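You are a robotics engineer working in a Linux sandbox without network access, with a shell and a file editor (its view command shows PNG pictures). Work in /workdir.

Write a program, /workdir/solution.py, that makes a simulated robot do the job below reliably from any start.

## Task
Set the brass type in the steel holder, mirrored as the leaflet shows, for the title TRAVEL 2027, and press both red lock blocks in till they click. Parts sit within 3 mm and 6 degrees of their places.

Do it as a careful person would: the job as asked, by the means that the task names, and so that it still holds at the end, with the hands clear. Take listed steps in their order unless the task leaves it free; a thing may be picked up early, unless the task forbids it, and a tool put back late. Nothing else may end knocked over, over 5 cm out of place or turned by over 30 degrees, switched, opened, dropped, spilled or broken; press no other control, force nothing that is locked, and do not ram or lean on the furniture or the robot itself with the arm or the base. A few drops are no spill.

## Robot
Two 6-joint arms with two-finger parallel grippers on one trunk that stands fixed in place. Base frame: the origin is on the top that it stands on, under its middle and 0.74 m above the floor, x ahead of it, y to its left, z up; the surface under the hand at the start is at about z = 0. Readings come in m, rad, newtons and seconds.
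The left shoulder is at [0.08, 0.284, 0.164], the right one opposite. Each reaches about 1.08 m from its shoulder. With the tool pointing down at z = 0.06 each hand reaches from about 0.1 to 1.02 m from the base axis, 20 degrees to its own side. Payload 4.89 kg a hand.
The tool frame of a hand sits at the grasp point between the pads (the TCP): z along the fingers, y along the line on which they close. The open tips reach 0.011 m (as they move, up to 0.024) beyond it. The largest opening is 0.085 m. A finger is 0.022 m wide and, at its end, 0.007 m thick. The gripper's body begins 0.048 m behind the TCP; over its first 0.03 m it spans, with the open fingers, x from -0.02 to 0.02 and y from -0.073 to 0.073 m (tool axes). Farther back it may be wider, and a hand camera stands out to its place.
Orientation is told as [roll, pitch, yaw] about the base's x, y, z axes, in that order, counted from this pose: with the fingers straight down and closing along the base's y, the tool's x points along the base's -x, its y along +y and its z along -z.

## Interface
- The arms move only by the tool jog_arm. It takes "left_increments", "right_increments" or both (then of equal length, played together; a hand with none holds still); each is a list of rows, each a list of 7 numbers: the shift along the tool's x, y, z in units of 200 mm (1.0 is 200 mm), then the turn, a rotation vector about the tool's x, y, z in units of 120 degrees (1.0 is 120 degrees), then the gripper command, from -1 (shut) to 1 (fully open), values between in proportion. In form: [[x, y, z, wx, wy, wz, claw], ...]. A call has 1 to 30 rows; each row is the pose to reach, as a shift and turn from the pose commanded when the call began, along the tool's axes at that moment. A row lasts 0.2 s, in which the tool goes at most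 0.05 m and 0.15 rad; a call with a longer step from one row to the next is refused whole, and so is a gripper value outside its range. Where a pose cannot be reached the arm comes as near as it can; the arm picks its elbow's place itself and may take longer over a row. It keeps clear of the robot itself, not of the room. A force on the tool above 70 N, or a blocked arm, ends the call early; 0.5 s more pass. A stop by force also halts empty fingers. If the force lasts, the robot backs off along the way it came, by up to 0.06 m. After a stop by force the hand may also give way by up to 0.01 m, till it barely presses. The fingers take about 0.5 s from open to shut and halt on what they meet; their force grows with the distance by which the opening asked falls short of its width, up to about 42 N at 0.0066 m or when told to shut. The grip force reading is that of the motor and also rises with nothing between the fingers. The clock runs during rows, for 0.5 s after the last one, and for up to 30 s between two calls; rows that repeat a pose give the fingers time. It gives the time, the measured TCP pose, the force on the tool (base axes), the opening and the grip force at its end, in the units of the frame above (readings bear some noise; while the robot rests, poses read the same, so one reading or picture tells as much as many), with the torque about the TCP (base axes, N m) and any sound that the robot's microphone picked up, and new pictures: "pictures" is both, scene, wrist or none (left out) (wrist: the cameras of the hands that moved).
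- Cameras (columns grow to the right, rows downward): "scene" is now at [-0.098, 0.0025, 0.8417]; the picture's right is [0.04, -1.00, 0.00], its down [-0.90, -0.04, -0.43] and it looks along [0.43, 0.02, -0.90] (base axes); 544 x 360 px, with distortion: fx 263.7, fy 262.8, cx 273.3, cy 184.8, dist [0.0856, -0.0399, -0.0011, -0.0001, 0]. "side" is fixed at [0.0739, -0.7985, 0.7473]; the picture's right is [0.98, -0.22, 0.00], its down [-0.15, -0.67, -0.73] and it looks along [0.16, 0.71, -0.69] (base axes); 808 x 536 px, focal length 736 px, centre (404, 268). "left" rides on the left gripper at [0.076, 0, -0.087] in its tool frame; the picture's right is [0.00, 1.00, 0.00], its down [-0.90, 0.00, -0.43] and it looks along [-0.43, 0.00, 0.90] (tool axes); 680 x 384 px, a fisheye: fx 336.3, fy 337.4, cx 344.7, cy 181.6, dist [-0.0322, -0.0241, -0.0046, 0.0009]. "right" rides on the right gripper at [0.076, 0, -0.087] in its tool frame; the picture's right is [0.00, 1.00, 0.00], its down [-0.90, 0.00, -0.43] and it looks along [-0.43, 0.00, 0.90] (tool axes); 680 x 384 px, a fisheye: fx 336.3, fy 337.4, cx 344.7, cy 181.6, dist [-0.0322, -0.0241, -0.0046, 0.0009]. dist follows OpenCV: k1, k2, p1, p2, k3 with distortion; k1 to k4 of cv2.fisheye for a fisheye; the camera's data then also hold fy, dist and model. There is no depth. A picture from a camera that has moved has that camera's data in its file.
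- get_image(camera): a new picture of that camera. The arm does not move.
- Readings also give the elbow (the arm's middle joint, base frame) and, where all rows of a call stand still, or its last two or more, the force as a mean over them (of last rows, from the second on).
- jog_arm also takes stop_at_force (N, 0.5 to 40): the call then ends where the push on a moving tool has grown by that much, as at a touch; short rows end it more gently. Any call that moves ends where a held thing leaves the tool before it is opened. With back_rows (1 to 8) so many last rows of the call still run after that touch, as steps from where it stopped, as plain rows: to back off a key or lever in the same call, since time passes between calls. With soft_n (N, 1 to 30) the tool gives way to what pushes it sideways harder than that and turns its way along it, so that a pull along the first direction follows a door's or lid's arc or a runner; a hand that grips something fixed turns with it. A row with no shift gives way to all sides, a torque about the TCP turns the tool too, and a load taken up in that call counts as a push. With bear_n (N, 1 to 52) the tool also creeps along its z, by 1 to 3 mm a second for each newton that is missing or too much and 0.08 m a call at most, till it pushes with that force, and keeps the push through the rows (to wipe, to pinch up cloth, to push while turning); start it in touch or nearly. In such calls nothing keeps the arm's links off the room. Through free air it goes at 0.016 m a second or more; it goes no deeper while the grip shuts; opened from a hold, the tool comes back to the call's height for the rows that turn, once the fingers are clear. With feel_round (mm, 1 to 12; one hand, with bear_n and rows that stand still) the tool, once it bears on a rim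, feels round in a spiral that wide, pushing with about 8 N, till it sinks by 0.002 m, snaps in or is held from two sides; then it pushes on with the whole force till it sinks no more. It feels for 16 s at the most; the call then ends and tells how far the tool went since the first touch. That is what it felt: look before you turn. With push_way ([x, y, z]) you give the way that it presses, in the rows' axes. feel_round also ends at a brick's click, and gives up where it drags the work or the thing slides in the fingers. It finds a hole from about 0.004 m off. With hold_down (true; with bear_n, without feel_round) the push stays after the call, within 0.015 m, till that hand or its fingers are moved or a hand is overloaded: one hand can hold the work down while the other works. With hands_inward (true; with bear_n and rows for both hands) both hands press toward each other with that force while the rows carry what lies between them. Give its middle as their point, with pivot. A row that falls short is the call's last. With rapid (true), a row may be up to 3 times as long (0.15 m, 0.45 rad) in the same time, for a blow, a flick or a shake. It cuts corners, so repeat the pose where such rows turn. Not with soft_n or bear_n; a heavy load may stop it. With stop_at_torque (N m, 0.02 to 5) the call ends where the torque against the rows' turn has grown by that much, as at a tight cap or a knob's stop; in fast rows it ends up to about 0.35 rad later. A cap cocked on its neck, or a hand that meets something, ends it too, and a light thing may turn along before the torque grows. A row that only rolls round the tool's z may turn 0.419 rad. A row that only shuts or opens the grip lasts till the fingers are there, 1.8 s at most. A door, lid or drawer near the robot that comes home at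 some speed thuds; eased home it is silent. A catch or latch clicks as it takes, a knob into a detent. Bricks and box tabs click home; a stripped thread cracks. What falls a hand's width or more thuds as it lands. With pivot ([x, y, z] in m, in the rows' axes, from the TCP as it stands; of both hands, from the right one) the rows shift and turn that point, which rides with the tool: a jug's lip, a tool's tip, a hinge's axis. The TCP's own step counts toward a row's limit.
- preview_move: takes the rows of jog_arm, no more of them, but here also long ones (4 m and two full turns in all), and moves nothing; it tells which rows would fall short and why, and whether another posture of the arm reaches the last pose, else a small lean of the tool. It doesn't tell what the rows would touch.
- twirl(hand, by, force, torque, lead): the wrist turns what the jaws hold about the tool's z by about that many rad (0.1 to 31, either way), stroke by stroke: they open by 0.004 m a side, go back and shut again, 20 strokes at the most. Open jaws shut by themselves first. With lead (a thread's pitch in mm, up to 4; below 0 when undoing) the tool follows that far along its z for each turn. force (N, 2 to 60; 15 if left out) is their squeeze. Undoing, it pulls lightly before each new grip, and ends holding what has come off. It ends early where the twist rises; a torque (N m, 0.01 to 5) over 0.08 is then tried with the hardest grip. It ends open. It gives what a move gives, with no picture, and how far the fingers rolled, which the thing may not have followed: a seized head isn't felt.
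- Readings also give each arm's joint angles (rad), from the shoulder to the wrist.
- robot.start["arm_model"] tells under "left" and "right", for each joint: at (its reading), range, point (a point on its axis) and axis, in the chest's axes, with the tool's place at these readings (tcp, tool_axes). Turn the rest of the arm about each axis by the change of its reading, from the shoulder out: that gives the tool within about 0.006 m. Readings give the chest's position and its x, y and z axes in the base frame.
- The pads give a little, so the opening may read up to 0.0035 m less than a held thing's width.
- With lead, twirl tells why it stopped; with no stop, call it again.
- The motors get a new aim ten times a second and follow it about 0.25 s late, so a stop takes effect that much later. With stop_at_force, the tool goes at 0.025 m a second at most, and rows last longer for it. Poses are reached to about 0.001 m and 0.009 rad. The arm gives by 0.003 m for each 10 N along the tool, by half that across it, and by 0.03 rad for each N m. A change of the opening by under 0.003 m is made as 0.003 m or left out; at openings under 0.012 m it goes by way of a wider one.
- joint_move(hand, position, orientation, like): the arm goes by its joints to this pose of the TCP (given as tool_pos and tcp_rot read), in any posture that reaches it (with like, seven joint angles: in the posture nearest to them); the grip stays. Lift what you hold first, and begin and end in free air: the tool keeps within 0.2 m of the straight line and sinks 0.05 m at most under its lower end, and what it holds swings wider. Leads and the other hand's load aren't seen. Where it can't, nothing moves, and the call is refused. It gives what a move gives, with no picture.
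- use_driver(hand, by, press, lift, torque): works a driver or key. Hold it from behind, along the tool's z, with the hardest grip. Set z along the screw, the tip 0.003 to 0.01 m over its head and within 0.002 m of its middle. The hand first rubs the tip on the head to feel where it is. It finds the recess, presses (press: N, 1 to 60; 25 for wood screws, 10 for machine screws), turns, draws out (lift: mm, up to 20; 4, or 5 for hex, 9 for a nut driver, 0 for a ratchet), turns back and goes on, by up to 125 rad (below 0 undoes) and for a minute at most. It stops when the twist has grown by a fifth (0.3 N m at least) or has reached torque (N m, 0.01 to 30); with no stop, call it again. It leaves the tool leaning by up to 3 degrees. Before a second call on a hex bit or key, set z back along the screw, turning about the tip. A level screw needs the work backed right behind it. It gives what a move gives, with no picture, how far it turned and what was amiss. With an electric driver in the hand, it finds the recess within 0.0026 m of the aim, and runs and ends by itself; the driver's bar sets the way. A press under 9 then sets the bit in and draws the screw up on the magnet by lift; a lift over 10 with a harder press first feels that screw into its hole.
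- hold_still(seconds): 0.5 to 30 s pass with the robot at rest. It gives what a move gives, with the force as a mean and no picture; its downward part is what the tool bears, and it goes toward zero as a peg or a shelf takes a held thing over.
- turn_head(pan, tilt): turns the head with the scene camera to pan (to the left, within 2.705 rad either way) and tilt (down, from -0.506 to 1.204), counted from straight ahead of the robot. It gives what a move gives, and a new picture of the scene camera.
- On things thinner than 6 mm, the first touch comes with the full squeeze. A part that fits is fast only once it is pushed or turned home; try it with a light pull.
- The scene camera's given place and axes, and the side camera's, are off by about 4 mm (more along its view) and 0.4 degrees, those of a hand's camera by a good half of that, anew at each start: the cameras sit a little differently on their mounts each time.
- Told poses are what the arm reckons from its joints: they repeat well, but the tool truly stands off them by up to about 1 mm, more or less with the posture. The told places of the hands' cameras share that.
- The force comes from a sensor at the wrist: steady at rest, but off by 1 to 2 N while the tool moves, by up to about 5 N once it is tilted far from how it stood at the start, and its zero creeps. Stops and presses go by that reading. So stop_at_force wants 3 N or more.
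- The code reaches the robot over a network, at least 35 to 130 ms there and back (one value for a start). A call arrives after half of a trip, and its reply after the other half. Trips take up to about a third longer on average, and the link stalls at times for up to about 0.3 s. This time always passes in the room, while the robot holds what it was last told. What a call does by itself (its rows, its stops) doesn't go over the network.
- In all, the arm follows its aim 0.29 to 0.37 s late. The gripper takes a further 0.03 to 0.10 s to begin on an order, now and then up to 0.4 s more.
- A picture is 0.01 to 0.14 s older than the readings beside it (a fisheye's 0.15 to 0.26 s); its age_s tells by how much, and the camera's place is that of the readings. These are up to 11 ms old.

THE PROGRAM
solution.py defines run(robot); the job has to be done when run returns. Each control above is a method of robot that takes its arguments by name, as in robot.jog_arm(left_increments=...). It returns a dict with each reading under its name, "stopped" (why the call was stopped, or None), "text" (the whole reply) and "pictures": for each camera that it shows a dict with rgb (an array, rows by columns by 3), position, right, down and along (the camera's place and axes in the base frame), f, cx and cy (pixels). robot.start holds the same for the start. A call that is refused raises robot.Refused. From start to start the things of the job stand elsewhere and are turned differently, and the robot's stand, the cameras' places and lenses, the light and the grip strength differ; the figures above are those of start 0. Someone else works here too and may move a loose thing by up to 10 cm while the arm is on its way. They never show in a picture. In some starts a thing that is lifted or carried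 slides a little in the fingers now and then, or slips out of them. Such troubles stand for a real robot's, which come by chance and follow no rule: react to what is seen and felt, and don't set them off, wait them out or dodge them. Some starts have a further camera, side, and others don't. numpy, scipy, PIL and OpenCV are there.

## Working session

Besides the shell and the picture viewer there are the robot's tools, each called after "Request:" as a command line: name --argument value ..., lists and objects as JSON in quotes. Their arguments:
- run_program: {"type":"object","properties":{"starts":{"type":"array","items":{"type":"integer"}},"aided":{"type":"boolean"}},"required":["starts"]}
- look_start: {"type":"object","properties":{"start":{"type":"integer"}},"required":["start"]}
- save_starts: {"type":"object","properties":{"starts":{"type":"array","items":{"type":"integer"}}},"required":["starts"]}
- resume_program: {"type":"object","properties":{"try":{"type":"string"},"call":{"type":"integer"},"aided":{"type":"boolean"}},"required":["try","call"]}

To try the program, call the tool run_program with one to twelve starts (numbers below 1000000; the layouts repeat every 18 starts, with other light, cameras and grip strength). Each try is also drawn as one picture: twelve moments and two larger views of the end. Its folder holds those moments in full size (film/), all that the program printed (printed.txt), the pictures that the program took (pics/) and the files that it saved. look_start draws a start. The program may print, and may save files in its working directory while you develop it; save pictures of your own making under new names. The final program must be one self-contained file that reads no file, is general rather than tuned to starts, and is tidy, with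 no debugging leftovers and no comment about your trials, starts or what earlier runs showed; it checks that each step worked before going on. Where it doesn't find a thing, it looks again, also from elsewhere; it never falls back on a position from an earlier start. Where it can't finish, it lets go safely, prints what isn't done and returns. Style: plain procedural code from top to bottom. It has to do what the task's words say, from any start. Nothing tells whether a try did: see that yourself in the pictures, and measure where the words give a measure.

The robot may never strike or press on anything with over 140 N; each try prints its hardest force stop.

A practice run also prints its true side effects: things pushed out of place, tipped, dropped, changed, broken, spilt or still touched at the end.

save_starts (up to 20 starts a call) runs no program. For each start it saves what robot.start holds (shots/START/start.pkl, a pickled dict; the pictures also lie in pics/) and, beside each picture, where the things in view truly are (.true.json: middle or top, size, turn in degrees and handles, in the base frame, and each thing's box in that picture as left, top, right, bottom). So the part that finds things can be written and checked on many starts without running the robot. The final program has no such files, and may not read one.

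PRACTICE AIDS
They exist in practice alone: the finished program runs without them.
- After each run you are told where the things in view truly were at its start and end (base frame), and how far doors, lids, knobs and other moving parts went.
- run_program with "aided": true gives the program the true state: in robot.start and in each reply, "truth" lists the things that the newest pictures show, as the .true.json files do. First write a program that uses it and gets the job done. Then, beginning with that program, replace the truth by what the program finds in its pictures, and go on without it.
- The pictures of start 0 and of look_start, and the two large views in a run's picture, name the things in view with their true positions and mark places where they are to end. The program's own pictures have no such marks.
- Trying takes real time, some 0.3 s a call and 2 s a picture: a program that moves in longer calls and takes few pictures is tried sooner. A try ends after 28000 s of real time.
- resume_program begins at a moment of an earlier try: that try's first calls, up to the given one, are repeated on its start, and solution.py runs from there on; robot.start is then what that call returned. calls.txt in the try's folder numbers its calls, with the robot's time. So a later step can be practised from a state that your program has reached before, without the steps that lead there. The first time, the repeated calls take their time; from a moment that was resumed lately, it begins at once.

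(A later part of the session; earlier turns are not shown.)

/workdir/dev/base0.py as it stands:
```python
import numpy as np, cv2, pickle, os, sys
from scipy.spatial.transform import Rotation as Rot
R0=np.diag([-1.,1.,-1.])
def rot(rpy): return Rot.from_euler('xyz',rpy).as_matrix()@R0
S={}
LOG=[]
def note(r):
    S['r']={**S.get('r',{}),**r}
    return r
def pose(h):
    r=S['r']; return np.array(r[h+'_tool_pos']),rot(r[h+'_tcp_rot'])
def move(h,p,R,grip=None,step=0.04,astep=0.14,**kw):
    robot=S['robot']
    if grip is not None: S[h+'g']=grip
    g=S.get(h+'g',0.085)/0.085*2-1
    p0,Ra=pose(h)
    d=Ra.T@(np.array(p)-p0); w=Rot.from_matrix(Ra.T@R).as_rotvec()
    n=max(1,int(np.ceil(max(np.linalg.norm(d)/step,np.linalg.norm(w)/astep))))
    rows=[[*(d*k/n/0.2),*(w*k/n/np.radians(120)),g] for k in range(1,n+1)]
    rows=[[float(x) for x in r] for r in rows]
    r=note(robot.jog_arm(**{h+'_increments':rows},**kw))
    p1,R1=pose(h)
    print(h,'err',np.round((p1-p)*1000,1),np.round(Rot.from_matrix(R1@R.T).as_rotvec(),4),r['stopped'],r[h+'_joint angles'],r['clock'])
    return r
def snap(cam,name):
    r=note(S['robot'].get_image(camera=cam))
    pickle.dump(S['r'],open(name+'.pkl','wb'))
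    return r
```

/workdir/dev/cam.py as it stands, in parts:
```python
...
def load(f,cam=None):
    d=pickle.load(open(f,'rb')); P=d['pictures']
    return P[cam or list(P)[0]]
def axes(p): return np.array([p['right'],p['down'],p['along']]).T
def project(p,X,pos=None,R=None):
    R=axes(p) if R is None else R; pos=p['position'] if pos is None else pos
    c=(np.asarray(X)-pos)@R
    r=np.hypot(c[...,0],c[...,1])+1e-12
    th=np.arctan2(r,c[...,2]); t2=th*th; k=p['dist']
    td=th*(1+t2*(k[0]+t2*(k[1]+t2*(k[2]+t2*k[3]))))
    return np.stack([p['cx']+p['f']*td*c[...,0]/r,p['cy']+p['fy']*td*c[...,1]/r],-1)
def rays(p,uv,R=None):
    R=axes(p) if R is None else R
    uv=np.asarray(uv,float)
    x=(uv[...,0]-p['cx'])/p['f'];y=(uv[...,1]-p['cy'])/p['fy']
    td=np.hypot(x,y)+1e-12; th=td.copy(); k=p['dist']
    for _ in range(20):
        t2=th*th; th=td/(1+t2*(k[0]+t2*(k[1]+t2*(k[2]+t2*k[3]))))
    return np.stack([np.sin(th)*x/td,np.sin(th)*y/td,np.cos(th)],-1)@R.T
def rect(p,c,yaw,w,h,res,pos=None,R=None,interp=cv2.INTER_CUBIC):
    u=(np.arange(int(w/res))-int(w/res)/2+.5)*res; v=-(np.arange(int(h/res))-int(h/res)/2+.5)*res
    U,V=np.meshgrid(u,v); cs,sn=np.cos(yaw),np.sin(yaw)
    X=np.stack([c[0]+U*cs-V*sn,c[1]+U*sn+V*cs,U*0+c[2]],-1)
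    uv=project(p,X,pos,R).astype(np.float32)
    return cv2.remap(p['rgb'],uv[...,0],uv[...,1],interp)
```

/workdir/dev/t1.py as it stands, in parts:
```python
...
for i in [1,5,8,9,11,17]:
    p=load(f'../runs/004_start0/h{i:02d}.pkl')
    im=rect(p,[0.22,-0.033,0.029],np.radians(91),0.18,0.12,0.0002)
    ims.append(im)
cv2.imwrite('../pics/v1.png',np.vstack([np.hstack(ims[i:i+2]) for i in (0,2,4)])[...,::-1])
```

View /workdir/pics/v1.png

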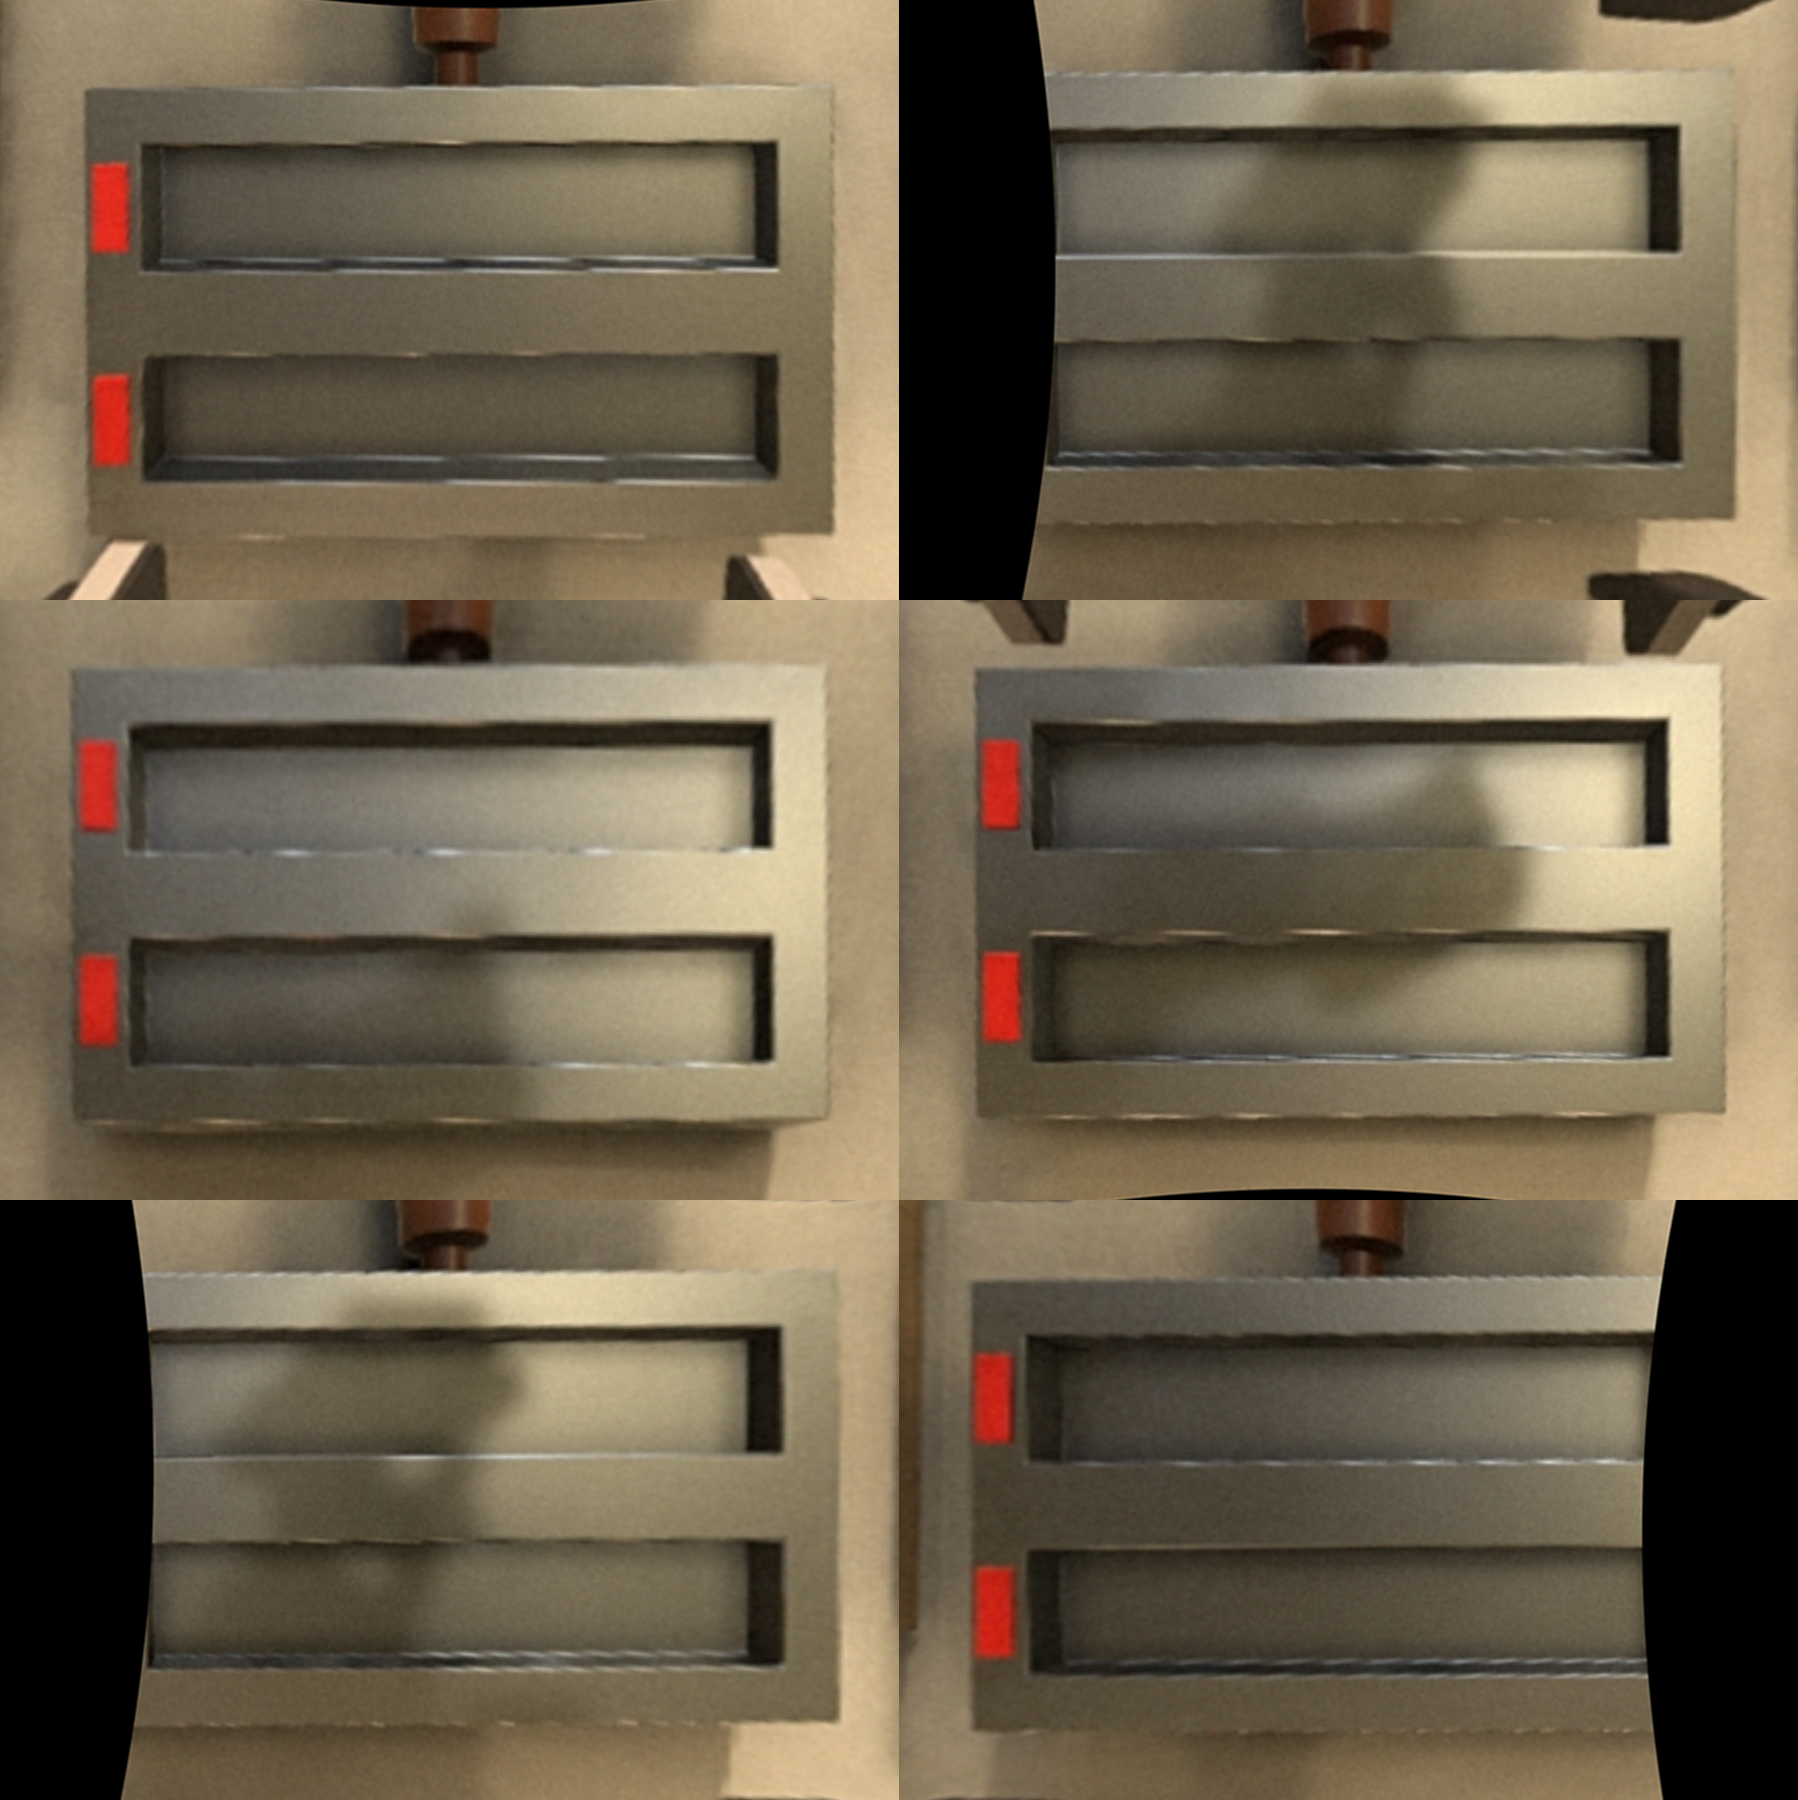

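```bash
cd /workdir/dev; cat > t2.py <<'E'
from cam import *
from scipy.optimize import least_squares
from scipy.ndimage import map_coordinates, gaussian_filter
P=[load(f'../runs/004_start0/h{i:02d}.pkl') for i in range(18)]
for p in P:
    a=p['rgb'].astype(float); p['g']=np.log(gaussian_filter(a.mean(2),0.6)+8); p['red']=gaussian_filter((a[...,0]-a[...,1])/100,0.6)
names='hx hy yaw z b x0 x1 yc w mx0 mx1 mw zf tx ty tz rx ry rz'.split()
q0=np.array([0.22,-0.033,np.radians(91),0.024,0.0465,-0.066,0.066,0.022,0.0133,-0.0757,-0.0685,0.0092,0.014,0,0,0,0,0,0])
def edges(q):
    hx,hy,yaw,z,b,x0,x1,yc,w,mx0,mx1,mw,zf=q[:13]
    E=[]
    def r(xa,xb,ya,yb,z,kind,n=(12,4),m=0.1):
        for t in np.linspace(m,1-m,n[0]):
            E.append([xa+(xb-xa)*t,ya,z,0,-1,kind]);E.append([xa+(xb-xa)*t,yb,z,0,1,kind])
        for t in np.linspace(.2,.8,n[1]):
            E.append([xa,ya+(yb-ya)*t,z,-1,0,kind]);E.append([xb,ya+(yb-ya)*t,z,1,0,kind])
    r(-.078,.078,-b,b,z,0,(12,8))
    for s in(-1,1):
        r(x0,x1,s*yc-w,s*yc+w,z,1)
        r(mx0,mx1,s*yc-mw,s*yc+mw,z,2,(3,5),.3)
    E=np.array(E); R=Rot.from_euler('z',yaw).as_matrix()
    return E[:,:3]@R.T+[hx,hy,0], np.c_[E[:,3:5],E[:,0]*0]@R.T, E[:,5]
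def camp(p,q):
    A=axes(p); return p['position']+A@q[13:16], A@Rot.from_rotvec(q[16:19]).as_matrix()
q=q0.copy()
for it,rng in enumerate([.004,.003,.002,.001,.001,.0008]):
    obs=[]
    X,N,K=edges(q)
    for p in P:
        pos,R=camp(p,q)
        s=np.linspace(-rng,rng,41)
        uv=project(p,X[:,None]+N[:,None]*s[None,:,None],pos,R)
        ok=(uv[...,0].min(1)>20)&(uv[...,0].max(1)<660)&(uv[...,1].min(1)>2)&(uv[...,1].max(1)<228)
        g=np.where(K[:,None]==2,map_coordinates(p['red'],[uv[...,1],uv[...,0]],order=3),map_coordinates(p['g'],[uv[...,1],uv[...,0]],order=3))
        d=np.gradient(g,s*1000,axis=1)
        facing=((pos-X)*N).sum(1)
        d=np.where(K[:,None]==2,-d,np.where(K[:,None]==1,d,abs(d)))
        i=d.argmax(1); m=d.max(1)
        ok&=(m>0.1)&(i>0)&(i<40)
        ok&=~((K==1)&(facing>-0.02))
        obs.append((ok,uv[np.arange(len(X)),i][ok]))
    def res(q):
        X,N,K=edges(q); out=[]
        for p,(ok,uv) in zip(P,obs):
            pos,R=camp(p,q); d=rays(p,uv,R); Y=pos+d*((q[3]-pos[2])/d[:,2])[:,None]
            out.append(((Y-X[ok])*N[ok]).sum(1)*1000)
        return out
    f=least_squares(lambda q:np.r_[np.concatenate(res(q)),q[13:16]/0.003*.3,q[16:]/0.004*.3,q[12]-0.014],q,loss='soft_l1',f_scale=0.3,x_scale=0.001); q=f.x
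    print(np.median(abs(f.fun)),len(f.fun))
print({n:round(float(v*1000),2) for n,v in zip(names,q)})
print([round(float(np.median(abs(r))),2) for r in res(q)])
np.save('q0.npy',q)
ims=[]
for i in [1,5,8,9,11,17]:
    p=P[i]; pos,R=camp(p,q)
    ims.append(rect(p,[q[0],q[1],q[3]],q[2],0.18,0.12,0.0002,pos,R))
cv2.imwrite('../pics/v1.png',np.vstack([np.hstack(ims[i:i+2]) for i in (0,2,4)])[...,::-1])
E
python3 t2.py
```

```text
0.1901267752830253 1235
0.19625952805342245 1420
0.19885251703446208 1429
0.19287389914239247 1420
0.19519669448687638 1420
0.1913301767362634 1413
{'hx': 220.3, 'hy': -31.84, 'yaw': 1594.76, 'z': 26.4, 'b': 47.18, 'x0': -66.08, 'x1': 66.06, 'yc': 22.16, 'w': 12.88, 'mx0': -76.09, 'mx1': -68.82, 'mw': 9.2, 'zf': 14.0, 'tx': -0.34, 'ty': -3.69, 'tz': -4.61, 'rx': -9.33, 'ry': -2.69, 'rz': -2.68}
[0.24, 0.15, 0.22, 0.17, 0.16, 0.22, 0.29, 0.15, 0.19, 0.16, 0.16, 0.19, 0.23, 0.24, 0.12, 0.15, 0.22, 0.23]
```

```bash
cd /workdir; cat dev/base0.py > solution.py; cat >> solution.py <<'E'
import time
def Rz(a): return Rot.from_euler('z',a).as_matrix()
def raw(h,d,g,n=1,**kw):
    rows=[[d[0]/.2*k/n,d[1]/.2*k/n,d[2]/.2*k/n,0,0,0,g/0.085*2-1] for k in range(1,n+1)]
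    r=note(S['robot'].jog_arm(**{h+'_increments':rows},**kw))
    print(np.round(np.array(d)*1000,2),r[h+'_tool_pos'],r[h+'_tcp_rot'],r[h+'_joint angles'],r[h+'_wrist_force'],r[h+'_width'],r['stopped'],r['clock'])
    return r
def run(robot):
    S['robot']=robot; note(robot.start)
    h='right'
    move(h,[0.5,-0.17,0.36],rot([0,0,0]))
    move(h,[0.28,-0.1,0.36],rot([0,0,0]))
    move(h,[0.22,-0.03,0.1],rot([0,0,1.595]),grip=0.0)
    for i in range(10): raw(h,[0,0.0002,0],0)
    for i in range(10): raw(h,[0,-0.0002,0],0)
    for i in range(3): raw(h,[0,0,0],0)
    for i in range(6): raw(h,[0.0002,0,0],0)
    for nm,xy,g in [('top',[0.2203,-0.032],0),('floor',[0.1983,-0.032],0),('table',[0.30,-0.032],0),('table25',[0.30,-0.032],0.025),('table34',[0.30,-0.032],0.034),('table16',[0.30,-0.032],0.016),('tray',[0.197,-0.2],0)]:
        move(h,[*xy,0.06],rot([0,0,1.595]),grip=g)
        print(nm)
        r=raw(h,[0,0,0.045],g,n=30,stop_at_force=4)
        if nm=='top': print(r['text'])
        raw(h,[0,0,0],g,n=2)
        for i in range(3): raw(h,[0,0,-0.001],g)
        raw(h,[0,0,-0.03],g)
E
```

```text
(no output)
```

Request:
run_program --starts '[0]' --aided true

```text
start 0: the program ran to its end; ended at 116 s after 81 calls; force stops 0; side effects: none; picture: runs/005_start0/film.png
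truly, at the start (base frame, m): steel type holder middle [0.195, -0.033, 0.015], turned 91.0 degrees; letter t type middle [0.221, 0.164, 0.02], turned -90.0 degrees; letter r type middle [0.228, -0.327, 0.02], turned -90.0 degrees; letter a type middle [0.159, 0.216, 0.02], turned -90.0 degrees; letter v type middle [0.228, -0.223, 0.02], turned -90.0 degrees; letter e type middle [0.254, 0.317, 0.012], turned -179.0 degrees; letter l type middle [0.166, -0.275, 0.02], turned -90.0 degrees; diamond type middle [0.228, -0.275, 0.02], turned -90.0 degrees; figure two type middle [0.217, 0.31, 0.012], turned 75.0 degrees; figure nought type middle [0.221, 0.216, 0.02], turned -90.0 degrees; figure two type middle [0.228, -0.171, 0.02], turned -90.0 degrees; figure seven type middle [0.222, -0.368, 0.012], turned 160.0 degrees; diamond type middle [0.221, 0.112, 0.02], turned -90.0 degrees; red lock block middle [0.159, 0.268, 0.021], turned -90.0 degrees; red lock block middle [0.166, -0.327, 0.021], turned -90.0 degrees; type leaflet middle [0.435, -0.018, 0.133], turned -102.0 degrees
truly, at the end (base frame, m): steel type holder middle [0.195, -0.033, 0.015], turned 91.0 degrees; letter t type middle [0.221, 0.164, 0.02], turned -90.0 degrees; letter r type middle [0.228, -0.327, 0.02], turned -90.0 degrees; letter a type middle [0.159, 0.216, 0.02], turned -90.0 degrees; letter v type middle [0.228, -0.223, 0.02], turned -90.0 degrees; letter e type middle [0.254, 0.317, 0.012], turned -179.0 degrees; letter l type middle [0.166, -0.275, 0.02], turned -90.0 degrees; diamond type middle [0.228, -0.275, 0.02], turned -90.0 degrees; figure two type middle [0.217, 0.31, 0.012], turned 75.0 degrees; figure nought type middle [0.221, 0.216, 0.02], turned -90.0 degrees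; figure two type middle [0.228, -0.171, 0.02], turned -90.0 degrees; figure seven type middle [0.222, -0.368, 0.012], turned 160.0 degrees; diamond type middle [0.221, 0.112, 0.02], turned -90.0 degrees; red lock block middle [0.159, 0.268, 0.021], turned -90.0 degrees; red lock block middle [0.166, -0.327, 0.021], turned -90.0 degrees; right type case middle [0.197, -0.249, 0.006], turned -90.0 degrees
, 0.0, 1.6] [0.719, 0.229, 0.0, 2.251, 2.48, 1.569, -0.881] [0.2, -0.2, 0.0] 0.0339 None 91.2
[  0.   0. -30.] [0.3004, -0.0314, 0.0558] [0.002, 0.0, 1.6] [0.719, 0.162, 0.0, 2.225, 2.386, 1.569, -0.881] [0.4, -0.1, -0.1] 0.0339 None 92.2
right err [ 0.2 -0.3  0.4] [ 0.0002 -0.007  -0.003 ] None [0.719, 0.148, 0.0, 2.227, 2.381, 1.574, -0.873] 93.1
table16
[ 0.  0. 45.] [0.2999, -0.0322, 0.0242] [-0.005, -0.002, 1.593] [0.719, 0.232, 0.0, 2.258, 2.494, 1.573, -0.874] [0.0, 0.1, 0.7] 0.016 stopped in row 27 (right hand): the force on the tool changed by as much as was asked; the commanded pose now lies on the row's line, as far along as the tool got 99.1
[0 0 0] [0.2999, -0.0322, 0.0242] [-0.005, -0.002, 1.593] [0.721, 0.232, 0.0, 2.258, 2.494, 1.573, -0.873] [0.1, 0.2, 0.5] 0.016 None 100.3
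[ 0.  0. -1.] [0.2997, -0.0321, 0.0252] [-0.005, 0.0, 1.593] [0.721, 0.229, 0.0, 2.258, 2.491, 1.573, -0.873] [-0.1, 0.1, 0.1] 0.016 None 101.3
[ 0.  0. -1.] [0.2998, -0.0321, 0.0262] [-0.005, 0.0, 1.593] [0.721, 0.227, 0.0, 2.257, 2.489, 1.573, -0.873] [-0.3, 0.1, 0.1] 0.016 None 102.3
[ 0.  0. -1.] [0.2999, -0.0321, 0.0273] [-0.005, 0.0, 1.593] [0.721, 0.225, 0.0, 2.257, 2.485, 1.573, -0.873] [-0.1, -0.1, 0.0] 0.016 None 103.3
[  0.   0. -30.] [0.2997, -0.0322, 0.0573] [-0.005, -0.002, 1.593] [0.721, 0.155, 0.0, 2.231, 2.389, 1.573, -0.873] [0.0, -0.2, 0.0] 0.016 None 104.3
right err [0.1 0.4 0.1] [ 0.002 -0.002 -0.002] None [0.471, -0.449, 0.0, 2.695, 2.248, 1.569, -1.124] 106.1
tray
[ 0.  0. 45.] [0.1974, -0.2, 0.0361] [0.002, 0.002, 1.594] [0.471, -0.353, 0.0, 2.737, 2.382, 1.571, -1.124] [0.0, -0.1, 0.5] 0.0 stopped in row 19 (right hand): the force on the tool changed by as much as was asked; the commanded pose now lies on the row's line, as far along as the tool got 110.5
[0 0 0] [0.1974, -0.2, 0.0361] [0.0, 0.002, 1.594] [0.471, -0.353, 0.0, 2.737, 2.382, 1.573, -1.124] [-0.1, -0.3, 0.2] 0.0 None 111.7
[ 0.  0. -1.] [0.1974, -0.2, 0.0369] [0.0, 0.002, 1.594] [0.471, -0.358, 0.0, 2.735, 2.375, 1.573, -1.124] [0.2, 0.0, 0.1] 0.0 None 112.7
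[ 0.  0. -1.] [0.1975, -0.2003, 0.0379] [0.0, 0.002, 1.594] [0.471, -0.361, 0.0, 2.733, 2.37, 1.573, -1.124] [-0.1, -0.2, 0.0] 0.0 None 113.7
[ 0.  0. -1.] [0.1974, -0.1999, 0.0389] [0.002, 0.002, 1.594] [0.471, -0.367, 0.0, 2.731, 2.363, 1.573, -1.124] [0.1, -0.1, 0.1] 0.0 None 114.7
[  0.   0. -30.] [0.1976, -0.2001, 0.0693] [0.0, 0.0, 1.594] [0.471, -0.476, 0.0, 2.676, 2.199, 1.573, -1.124] [-0.2, -0.4, -0.1] 0.0 None 115.6
```

```bash
cd /workdir; cat runs/005_start0/printed.txt
```

```text
right err [-0.4  0.3 -0.3] [ 0.002 -0.003  0.003] None [0.25, -0.012, 0.0, 1.552, 1.543, 1.571, 0.244] 1.4
right err [0.4 0.2 0.9] [ 0.     0.002 -0.005] None [0.616, -0.298, 0.0, 1.785, 1.485, 1.571, 0.621] 3.4
right err [-0.3 -1.1 -0.3] [-0.0071  0.0048  0.005 ] None [0.857, -0.01, 0.0, 2.26, 2.243, 1.571, -0.742] 6.5
[0.  0.2 0. ] [0.2197, -0.0312, 0.0997] [0.005, 0.005, 1.599] [0.857, -0.01, 0.0, 2.262, 2.244, 1.571, -0.742] [-0.1, -0.2, 0.1] 0.0 None 7.5
[0.  0.2 0. ] [0.2197, -0.0312, 0.0997] [0.005, 0.005, 1.599] [0.857, -0.01, 0.0, 2.262, 2.243, 1.571, -0.742] [0.0, -0.1, 0.1] 0.0 None 8.5
[0.  0.2 0. ] [0.2197, -0.0312, 0.0997] [0.005, 0.005, 1.599] [0.857, -0.01, 0.0, 2.262, 2.243, 1.571, -0.742] [0.0, 0.0, 0.1] 0.0 None 9.5
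[0.  0.2 0. ] [0.2186, -0.0309, 0.0998] [0.005, 0.005, 1.599] [0.859, -0.012, 0.0, 2.262, 2.244, 1.571, -0.74] [-0.1, -0.4, -0.3] 0.0 None 10.7
[0.  0.2 0. ] [0.2186, -0.0309, 0.0997] [0.005, 0.005, 1.599] [0.859, -0.012, 0.0, 2.262, 2.244, 1.571, -0.74] [0.1, 0.0, 0.0] 0.0 None 11.7
[0.  0.2 0. ] [0.2186, -0.0309, 0.0998] [0.005, 0.005, 1.599] [0.859, -0.012, 0.0, 2.262, 2.244, 1.571, -0.74] [0.0, 0.0, -0.1] 0.0 None 12.7
[0.  0.2 0. ] [0.2186, -0.0309, 0.0998] [0.005, 0.005, 1.599] [0.859, -0.012, 0.0, 2.262, 2.244, 1.571, -0.74] [0.2, -0.1, -0.1] 0.0 None 13.7
[0.  0.2 0. ] [0.2186, -0.0309, 0.0998] [0.005, 0.005, 1.599] [0.859, -0.012, 0.0, 2.262, 2.244, 1.571, -0.74] [0.1, 0.0, 0.0] 0.0 None 14.7
[0.  0.2 0. ] [0.2177, -0.0311, 0.0997] [0.005, 0.005, 1.599] [0.86, -0.012, 0.0, 2.264, 2.244, 1.571, -0.738] [0.2, 0.1, -0.3] 0.0 None 15.7
[0.  0.2 0. ] [0.2177, -0.0311, 0.0996] [0.005, 0.005, 1.599] [0.86, -0.012, 0.0, 2.264, 2.244, 1.571, -0.738] [0.2, -0.1, -0.3] 0.0 None 16.6
[ 0.  -0.2  0. ] [0.2177, -0.0311, 0.0997] [0.005, 0.005, 1.599] [0.86, -0.012, 0.0, 2.264, 2.244, 1.571, -0.738] [0.2, -0.2, -0.3] 0.0 None 17.6
[ 0.  -0.2  0. ] [0.2177, -0.0311, 0.0996] [0.005, 0.005, 1.599] [0.86, -0.012, 0.0, 2.264, 2.244, 1.571, -0.738] [0.3, -0.2, -0.2] 0.0 None 18.6
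[ 0.  -0.2  0. ] [0.2187, -0.0311, 0.0995] [0.005, 0.005, 1.599] [0.859, -0.012, 0.0, 2.262, 2.244, 1.571, -0.74] [0.0, 0.1, 0.1] 0.0 None 19.6
[ 0.  -0.2  0. ] [0.2187, -0.0311, 0.0995] [0.005, 0.005, 1.599] [0.859, -0.012, 0.0, 2.262, 2.244, 1.571, -0.74] [0.0, -0.3, -0.2] 0.0 None 20.6
[ 0.  -0.2  0. ] [0.2187, -0.0311, 0.0995] [0.005, 0.005, 1.599] [0.859, -0.012, 0.0, 2.262, 2.244, 1.571, -0.74] [0.2, 0.0, -0.2] 0.0 None 21.6
[ 0.  -0.2  0. ] [0.2187, -0.0311, 0.0995] [0.005, 0.005, 1.599] [0.859, -0.012, 0.0, 2.262, 2.244, 1.571, -0.74] [0.3, 0.1, -0.1] 0.0 None 22.6
[ 0.  -0.2  0. ] [0.2187, -0.0311, 0.0995] [0.005, 0.005, 1.599] [0.859, -0.012, 0.0, 2.262, 2.244, 1.571, -0.74] [0.4, 0.0, 0.0] 0.0 None 23.6
[ 0.  -0.2  0. ] [0.2195, -0.0312, 0.0996] [0.005, 0.005, 1.599] [0.857, -0.01, 0.0, 2.262, 2.244, 1.571, -0.742] [0.2, -0.3, -0.1] 0.0 None 24.6
[ 0.  -0.2  0. ] [0.2195, -0.0312, 0.0996] [0.005, 0.005, 1.599] [0.857, -0.01, 0.0, 2.262, 2.244, 1.571, -0.742] [0.2, 0.0, -0.1] 0.0 None 25.6
[ 0.  -0.2  0. ] [0.2195, -0.0312, 0.0996] [0.005, 0.005, 1.599] [0.857, -0.01, 0.0, 2.262, 2.244, 1.571, -0.742] [0.0, -0.3, 0.1] 0.0 None 26.6
[0 0 0] [0.2195, -0.0312, 0.0996] [0.005, 0.005, 1.599] [0.857, -0.01, 0.0, 2.262, 2.244, 1.571, -0.742] [0.2, -0.1, 0.0] 0.0 None 27.6
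[0 0 0] [0.2195, -0.0312, 0.0996] [0.005, 0.005, 1.599] [0.857, -0.01, 0.0, 2.262, 2.244, 1.571, -0.742] [0.3, 0.1, 0.1] 0.0 None 28.6
[0 0 0] [0.2195, -0.0312, 0.0996] [0.005, 0.005, 1.599] [0.857, -0.01, 0.0, 2.262, 2.244, 1.571, -0.742] [0.2, 0.0, 0.2] 0.0 None 29.6
[0.2 0.  0. ] [0.2195, -0.0312, 0.0996] [0.005, 0.005, 1.599] [0.857, -0.01, 0.0, 2.262, 2.244, 1.571, -0.742] [0.3, 0.0, 0.0] 0.0 None 30.6
[0.2 0.  0. ] [0.2195, -0.0312, 0.0996] [0.005, 0.005, 1.599] [0.857, -0.01, 0.0, 2.262, 2.244, 1.571, -0.742] [0.2, 0.1, 0.0] 0.0 None 31.6
[0.2 0.  0. ] [0.2195, -0.0312, 0.0996] [0.005, 0.005, 1.599] [0.857, -0.01, 0.0, 2.262, 2.244, 1.571, -0.742] [0.1, 0.0, 0.1] 0.0 None 32.6
[0.2 0.  0. ] [0.2195, -0.0312, 0.0996] [0.005, 0.005, 1.599] [0.857, -0.01, 0.0, 2.262, 2.244, 1.571, -0.742] [0.2, 0.0, -0.1] 0.0 None 33.6
[0.2 0.  0. ] [0.2198, -0.0321, 0.0996] [0.005, 0.005, 1.599] [0.855, -0.012, 0.0, 2.264, 2.244, 1.571, -0.744] [0.2, 0.0, 0.1] 0.0 None 34.8
[0.2 0.  0. ] [0.2197, -0.0322, 0.0996] [0.005, 0.005, 1.599] [0.855, -0.012, 0.0, 2.264, 2.244, 1.571, -0.744] [0.2, 0.2, -0.1] 0.0 None 35.8
right err [-0.3  0.1  0.2] [ 0.0021 -0.0029  0.004 ] None [0.855, 0.068, 0.0, 2.321, 2.393, 1.571, -0.744] 36.8
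top
[ 0.  0. 45.] [0.2205, -0.0317, 0.0521] [-0.003, -0.003, 1.599] [0.855, 0.089, 0.0, 2.328, 2.423, 1.571, -0.744] [0.1, 0.1, 0.7] 0.0 stopped in row 8 (right hand): the force on the tool changed by as much as was asked; the commanded pose now lies on the row's line, as far along as the tool got 39.0
clock: 39.0
left_tool_pos: [0.6579, 0.3738, 0.3141]
left_tcp_rot: [0.0, 0.0, 0.0]
left_wrist_force: [0.0, 0.0, 0.4]
left_wrist_torque: [-0.01, -0.01, 0.0]
left_width: 0.085
left_grip_force: 0.0
left_joint angles: [-0.148, 0.22, 0.0, 1.408, 1.628, 1.571, -0.148]
left_elbow: [0.1531, 0.427, 0.5788]
right_tool_pos: [0.2205, -0.0317, 0.0521]
right_tcp_rot: [-0.003, -0.003, 1.599]
right_wrist_force: [0.1, 0.1, 0.7]
right_wrist_torque: [0.03, -0.02, -0.01]
right_width: 0.0
right_grip_force: 31.3
right_joint angles: [0.855, 0.089, 0.0, 2.328, 2.423, 1.571, -0.744]
right_elbow: [0.08, -0.387, 0.5869]
right joints allow a turn about the tool's z of: [3.665, -2.269]
chest position: [0.0, -0.0001, 0.1639]
chest axes: [[1.0, 0.0, 0.0], [0.0, 1.0, 0.0], [0.0, 0.0, 1.0]]
head pan, tilt: [0.04, 1.122]
stopped in row 8 (right hand): the force on the tool changed by as much as was asked; the commanded pose now lies on the row's line, as far along as the tool got
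[0 0 0] [0.2205, -0.0317, 0.0521] [-0.003, -0.003, 1.599] [0.855, 0.089, 0.0, 2.33, 2.423, 1.571, -0.744] [0.2, -0.1, 0.5] 0.0 None 40.2
[ 0.  0. -1.] [0.2205, -0.0316, 0.0529] [-0.003, -0.003, 1.599] [0.855, 0.086, 0.0, 2.328, 2.419, 1.571, -0.744] [0.3, -0.2, 0.3] 0.0 None 41.2
[ 0.  0. -1.] [0.2205, -0.0316, 0.054] [-0.003, -0.003, 1.599] [0.855, 0.084, 0.0, 2.327, 2.416, 1.571, -0.744] [0.2, -0.1, 0.3] 0.0 None 42.2
[ 0.  0. -1.] [0.2205, -0.0317, 0.0549] [-0.003, -0.003, 1.599] [0.855, 0.082, 0.0, 2.327, 2.412, 1.571, -0.744] [0.0, 0.0, -0.3] 0.0 None 43.2
[  0.   0. -30.] [0.2202, -0.032, 0.0849] [-0.003, -0.003, 1.599] [0.855, 0.012, 0.0, 2.292, 2.311, 1.571, -0.744] [0.2, 0.1, 0.0] 0.0 None 44.2
right err [ 0.3 -0.2 -0.2] [ 0.0001 -0.004  -0.005 ] None [0.897, 0.051, 0.0, 2.34, 2.393, 1.573, -0.693] 45.2
floor
[ 0.  0. 45.] [0.1989, -0.0318, 0.042] [-0.002, -0.001, 1.592] [0.897, 0.096, 0.0, 2.358, 2.457, 1.571, -0.695] [-0.2, -0.2, 0.4] 0.0 stopped in row 15 (right hand): the force on the tool changed by as much as was asked; the commanded pose now lies on the row's line, as far along as the tool got 48.8
[0 0 0] [0.1989, -0.0318, 0.042] [-0.002, -0.001, 1.592] [0.897, 0.096, 0.0, 2.36, 2.457, 1.573, -0.695] [0.2, 0.2, 0.2] 0.0 None 50.0
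[ 0.  0. -1.] [0.1988, -0.0318, 0.0428] [-0.002, -0.001, 1.592] [0.897, 0.094, 0.0, 2.358, 2.454, 1.573, -0.695] [0.3, 0.0, 0.2] 0.0 None 51.0
[ 0.  0. -1.] [0.1989, -0.0319, 0.044] [-0.002, -0.001, 1.592] [0.897, 0.091, 0.0, 2.356, 2.45, 1.573, -0.695] [-0.2, 0.1, 0.1] 0.0 None 52.0
[ 0.  0. -1.] [0.1988, -0.0319, 0.0449] [-0.002, -0.001, 1.592] [0.897, 0.089, 0.0, 2.356, 2.447, 1.573, -0.695] [0.0, 0.4, 0.0] 0.0 None 53.0
[  0.   0. -30.] [0.1986, -0.0319, 0.0752] [-0.003, -0.001, 1.592] [0.897, 0.016, 0.0, 2.323, 2.342, 1.573, -0.695] [-0.1, 0.1, -0.2] 0.0 None 53.9
right err [ 0.  -0.3 -0.7] [-0.0001  0.006  -0.004 ] None [0.716, 0.152, 0.0, 2.222, 2.372, 1.567, -0.874] 55.3
table
[ 0.  0. 45.] [0.3001, -0.0322, 0.0238] [0.002, 0.001, 1.592] [0.717, 0.232, 0.0, 2.255, 2.487, 1.569, -0.873] [0.1, 0.4, 0.6] 0.0 stopped in row 26 (right hand): the force on the tool changed by as much as was asked; the commanded pose now lies on the row's line, as far along as the tool got 61.2
[0 0 0] [0.3001, -0.0322, 0.0238] [0.002, 0.001, 1.592] [0.717, 0.232, 0.0, 2.255, 2.487, 1.569, -0.873] [0.5, 0.3, 0.5] 0.0 None 62.4
[ 0.  0. -1.] [0.3, -0.032, 0.0251] [0.002, 0.001, 1.592] [0.717, 0.23, 0.0, 2.255, 2.484, 1.569, -0.873] [0.2, 0.3, 0.4] 0.0 None 63.4
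[ 0.  0. -1.] [0.3, -0.0322, 0.0258] [0.002, 0.001, 1.592] [0.717, 0.229, 0.0, 2.253, 2.48, 1.569, -0.873] [0.0, 0.3, 0.1] 0.0 None 64.4
[ 0.  0. -1.] [0.2999, -0.032, 0.0269] [0.002, 0.001, 1.592] [0.717, 0.225, 0.0, 2.253, 2.478, 1.569, -0.873] [-0.1, 0.1, -0.2] 0.0 None 65.4
[  0.   0. -30.] [0.2997, -0.0323, 0.0567] [0.002, 0.001, 1.592] [0.717, 0.157, 0.0, 2.227, 2.382, 1.569, -0.873] [0.2, 0.2, -0.1] 0.0 None 66.4
right err [-0.3 -0.4 -0.2] [-0.001  0.002 -0.003] None [0.717, 0.15, 0.0, 2.224, 2.374, 1.569, -0.873] 68.0
table25
[ 0.  0. 45.] [0.3001, -0.0321, 0.024] [0.002, 0.001, 1.592] [0.717, 0.232, 0.0, 2.257, 2.487, 1.569, -0.873] [0.1, 0.1, 0.6] 0.025 stopped in row 27 (right hand): the force on the tool changed by as much as was asked; the commanded pose now lies on the row's line, as far along as the tool got 74.0
[0 0 0] [0.3001, -0.0321, 0.024] [0.002, 0.001, 1.592] [0.717, 0.232, 0.0, 2.255, 2.487, 1.569, -0.873] [0.2, 0.0, 0.4] 0.025 None 75.2
[ 0.  0. -1.] [0.2999, -0.0323, 0.0247] [0.002, 0.001, 1.592] [0.717, 0.23, 0.0, 2.255, 2.484, 1.569, -0.873] [0.0, -0.2, 0.1] 0.025 None 76.2
[ 0.  0. -1.] [0.3, -0.0321, 0.026] [0.002, 0.001, 1.592] [0.717, 0.229, 0.0, 2.253, 2.48, 1.569, -0.873] [0.1, -0.2, -0.2] 0.025 None 77.2
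[ 0.  0. -1.] [0.3, -0.0321, 0.0269] [0.002, 0.001, 1.592] [0.717, 0.225, 0.0, 2.253, 2.478, 1.569, -0.873] [0.1, 0.1, -0.3] 0.025 None 78.2
[  0.   0. -30.] [0.2997, -0.0324, 0.0571] [0.002, 0.001, 1.592] [0.717, 0.157, 0.0, 2.227, 2.382, 1.569, -0.873] [0.0, 0.2, 0.3] 0.025 None 79.2
right err [ 0.7  0.8 -0.6] [-0.0001  0.002   0.005 ] None [0.719, 0.155, 0.0, 2.22, 2.374, 1.569, -0.881] 80.9
table34
[ 0.  0. 45.] [0.3004, -0.0314, 0.0235] [0.002, 0.0, 1.6] [0.719, 0.236, 0.0, 2.253, 2.491, 1.569, -0.881] [-0.1, -0.1, 0.6] 0.0339 stopped in row 27 (right hand): the force on the tool changed by as much as was asked; the commanded pose now lies on the row's line, as far along as the tool got 86.9
[0 0 0] [0.3005, -0.0314, 0.0235] [0.002, 0.0, 1.6] [0.719, 0.236, 0.0, 2.253, 2.489, 1.569, -0.881] [0.0, -0.1, 0.2] 0.0339 None 88.2
[ 0.  0. -1.] [0.3004, -0.0311, 0.024] [0.002, 0.0, 1.6] [0.719, 0.234, 0.0, 2.253, 2.485, 1.569, -0.881] [-0.1, 0.1, 0.3] 0.0339 None 89.2
[ 0.  0. -1.] [0.3003, -0.0312, 0.0253] [0.002, 0.0, 1.6] [0.719, 0.232, 0.0, 2.251, 2.484, 1.569, -0.881] [0.3, -0.3, -0.2] 0.0339 None 90.2
[ 0.  0. -1.] [0.3006, -0.0313, 0.0261] [0.002, 0.0, 1.6] [0.719, 0.229, 0.0, 2.251, 2.48, 1.569, -0.881] [0.2, -0.2, 0.0] 0.0339 None 91.2
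[  0.   0. -30.] [0.3004, -0.0314, 0.0558] [0.002, 0.0, 1.6] [0.719, 0.162, 0.0, 2.225, 2.386, 1.569, -0.881] [0.4, -0.1, -0.1] 0.0339 None 92.2
right err [ 0.2 -0.3  0.4] [ 0.0002 -0.007  -0.003 ] None [0.719, 0.148, 0.0, 2.227, 2.381, 1.574, -0.873] 93.1
table16
[ 0.  0. 45.] [0.2999, -0.0322, 0.0242] [-0.005, -0.002, 1.593] [0.719, 0.232, 0.0, 2.258, 2.494, 1.573, -0.874] [0.0, 0.1, 0.7] 0.016 stopped in row 27 (right hand): the force on the tool changed by as much as was asked; the commanded pose now lies on the row's line, as far along as the tool got 99.1
[0 0 0] [0.2999, -0.0322, 0.0242] [-0.005, -0.002, 1.593] [0.721, 0.232, 0.0, 2.258, 2.494, 1.573, -0.873] [0.1, 0.2, 0.5] 0.016 None 100.3
[ 0.  0. -1.] [0.2997, -0.0321, 0.0252] [-0.005, 0.0, 1.593] [0.721, 0.229, 0.0, 2.258, 2.491, 1.573, -0.873] [-0.1, 0.1, 0.1] 0.016 None 101.3
[ 0.  0. -1.] [0.2998, -0.0321, 0.0262] [-0.005, 0.0, 1.593] [0.721, 0.227, 0.0, 2.257, 2.489, 1.573, -0.873] [-0.3, 0.1, 0.1] 0.016 None 102.3
[ 0.  0. -1.] [0.2999, -0.0321, 0.0273] [-0.005, 0.0, 1.593] [0.721, 0.225, 0.0, 2.257, 2.485, 1.573, -0.873] [-0.1, -0.1, 0.0] 0.016 None 103.3
[  0.   0. -30.] [0.2997, -0.0322, 0.0573] [-0.005, -0.002, 1.593] [0.721, 0.155, 0.0, 2.231, 2.389, 1.573, -0.873] [0.0, -0.2, 0.0] 0.016 None 104.3
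right err [0.1 0.4 0.1] [ 0.002 -0.002 -0.002] None [0.471, -0.449, 0.0, 2.695, 2.248, 1.569, -1.124] 106.1
tray
[ 0.  0. 45.] [0.1974, -0.2, 0.0361] [0.002, 0.002, 1.594] [0.471, -0.353, 0.0, 2.737, 2.382, 1.571, -1.124] [0.0, -0.1, 0.5] 0.0 stopped in row 19 (right hand): the force on the tool changed by as much as was asked; the commanded pose now lies on the row's line, as far along as the tool got 110.5
[0 0 0] [0.1974, -0.2, 0.0361] [0.0, 0.002, 1.594] [0.471, -0.353, 0.0, 2.737, 2.382, 1.573, -1.124] [-0.1, -0.3, 0.2] 0.0 None 111.7
[ 0.  0. -1.] [0.1974, -0.2, 0.0369] [0.0, 0.002, 1.594] [0.471, -0.358, 0.0, 2.735, 2.375, 1.573, -1.124] [0.2, 0.0, 0.1] 0.0 None 112.7
[ 0.  0. -1.] [0.1975, -0.2003, 0.0379] [0.0, 0.002, 1.594] [0.471, -0.361, 0.0, 2.733, 2.37, 1.573, -1.124] [-0.1, -0.2, 0.0] 0.0 None 113.7
[ 0.  0. -1.] [0.1974, -0.1999, 0.0389] [0.002, 0.002, 1.594] [0.471, -0.367, 0.0, 2.731, 2.363, 1.573, -1.124] [0.1, -0.1, 0.1] 0.0 None 114.7
[  0.   0. -30.] [0.1976, -0.2001, 0.0693] [0.0, 0.0, 1.594] [0.471, -0.476, 0.0, 2.676, 2.199, 1.573, -1.124] [-0.2, -0.4, -0.1] 0.0 None 115.6
```

View /workdir/runs/005_start0/film.png

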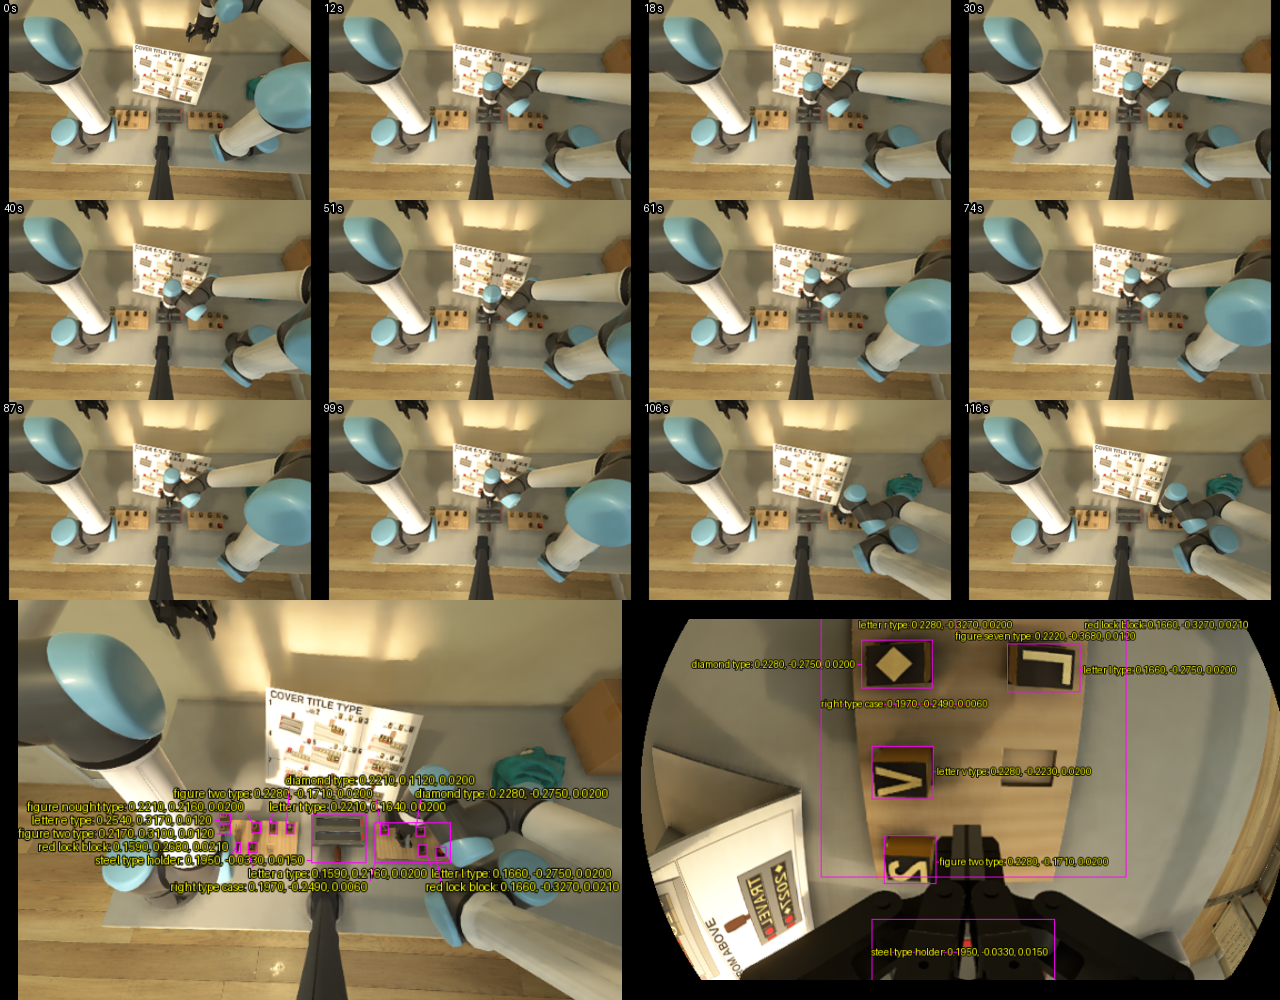

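```bash
cd /workdir; python3 -c "
import pickle,cv2,numpy as np
ims=[]
for s in range(18):
    d=pickle.load(open(f'shots/{s}/start.pkl','rb'))
    ims.append(cv2.resize(d['pictures']['side']['rgb'],None,fx=.6,fy=.6,interpolation=cv2.INTER_AREA))
    print(s,d['arm_model']['left']['point'][0],d['arm_model']['right']['point'][0],d['arm_model']['right']['range']==d['arm_model']['left']['range'], d['pictures']['left']['rgb'].shape)
cv2.imwrite('pics/side.png',np.vstack([np.hstack([ims[i] for i in r]) for r in [(2,3,4,5),(7,8,10,11),(12,14,15,16)]])[...,::-1])
"
```

```text
0 [0.06, 0.42, 0.0] [0.06, -0.42, 0.0] True (384, 680, 3)
1 [0.06, 0.42, 0.0] [0.06, -0.42, 0.0] True (384, 680, 3)
2 [0.06, 0.42, 0.0] [0.06, -0.42, 0.0] True (384, 680, 3)
3 [0.06, 0.42, 0.0] [0.06, -0.42, 0.0] True (384, 680, 3)
4 [0.06, 0.42, 0.0] [0.06, -0.42, 0.0] True (384, 680, 3)
5 [0.06, 0.42, 0.0] [0.06, -0.42, 0.0] True (384, 680, 3)
6 [0.06, 0.42, 0.0] [0.06, -0.42, 0.0] True (384, 680, 3)
7 [0.06, 0.42, 0.0] [0.06, -0.42, 0.0] True (384, 680, 3)
8 [0.06, 0.42, 0.0] [0.06, -0.42, 0.0] True (384, 680, 3)
9 [0.06, 0.42, 0.0] [0.06, -0.42, 0.0] True (384, 680, 3)
10 [0.06, 0.42, 0.0] [0.06, -0.42, 0.0] True (384, 680, 3)
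11 [0.06, 0.42, 0.0] [0.06, -0.42, 0.0] True (384, 680, 3)
12 [0.06, 0.42, 0.0] [0.06, -0.42, 0.0] True (384, 680, 3)
13 [0.06, 0.42, 0.0] [0.06, -0.42, 0.0] True (384, 680, 3)
14 [0.06, 0.42, 0.0] [0.06, -0.42, 0.0] True (384, 680, 3)
15 [0.06, 0.42, 0.0] [0.06, -0.42, 0.0] True (384, 680, 3)
16 [0.06, 0.42, 0.0] [0.06, -0.42, 0.0] True (384, 680, 3)
17 [0.06, 0.42, 0.0] [0.06, -0.42, 0.0] True (384, 680, 3)
```

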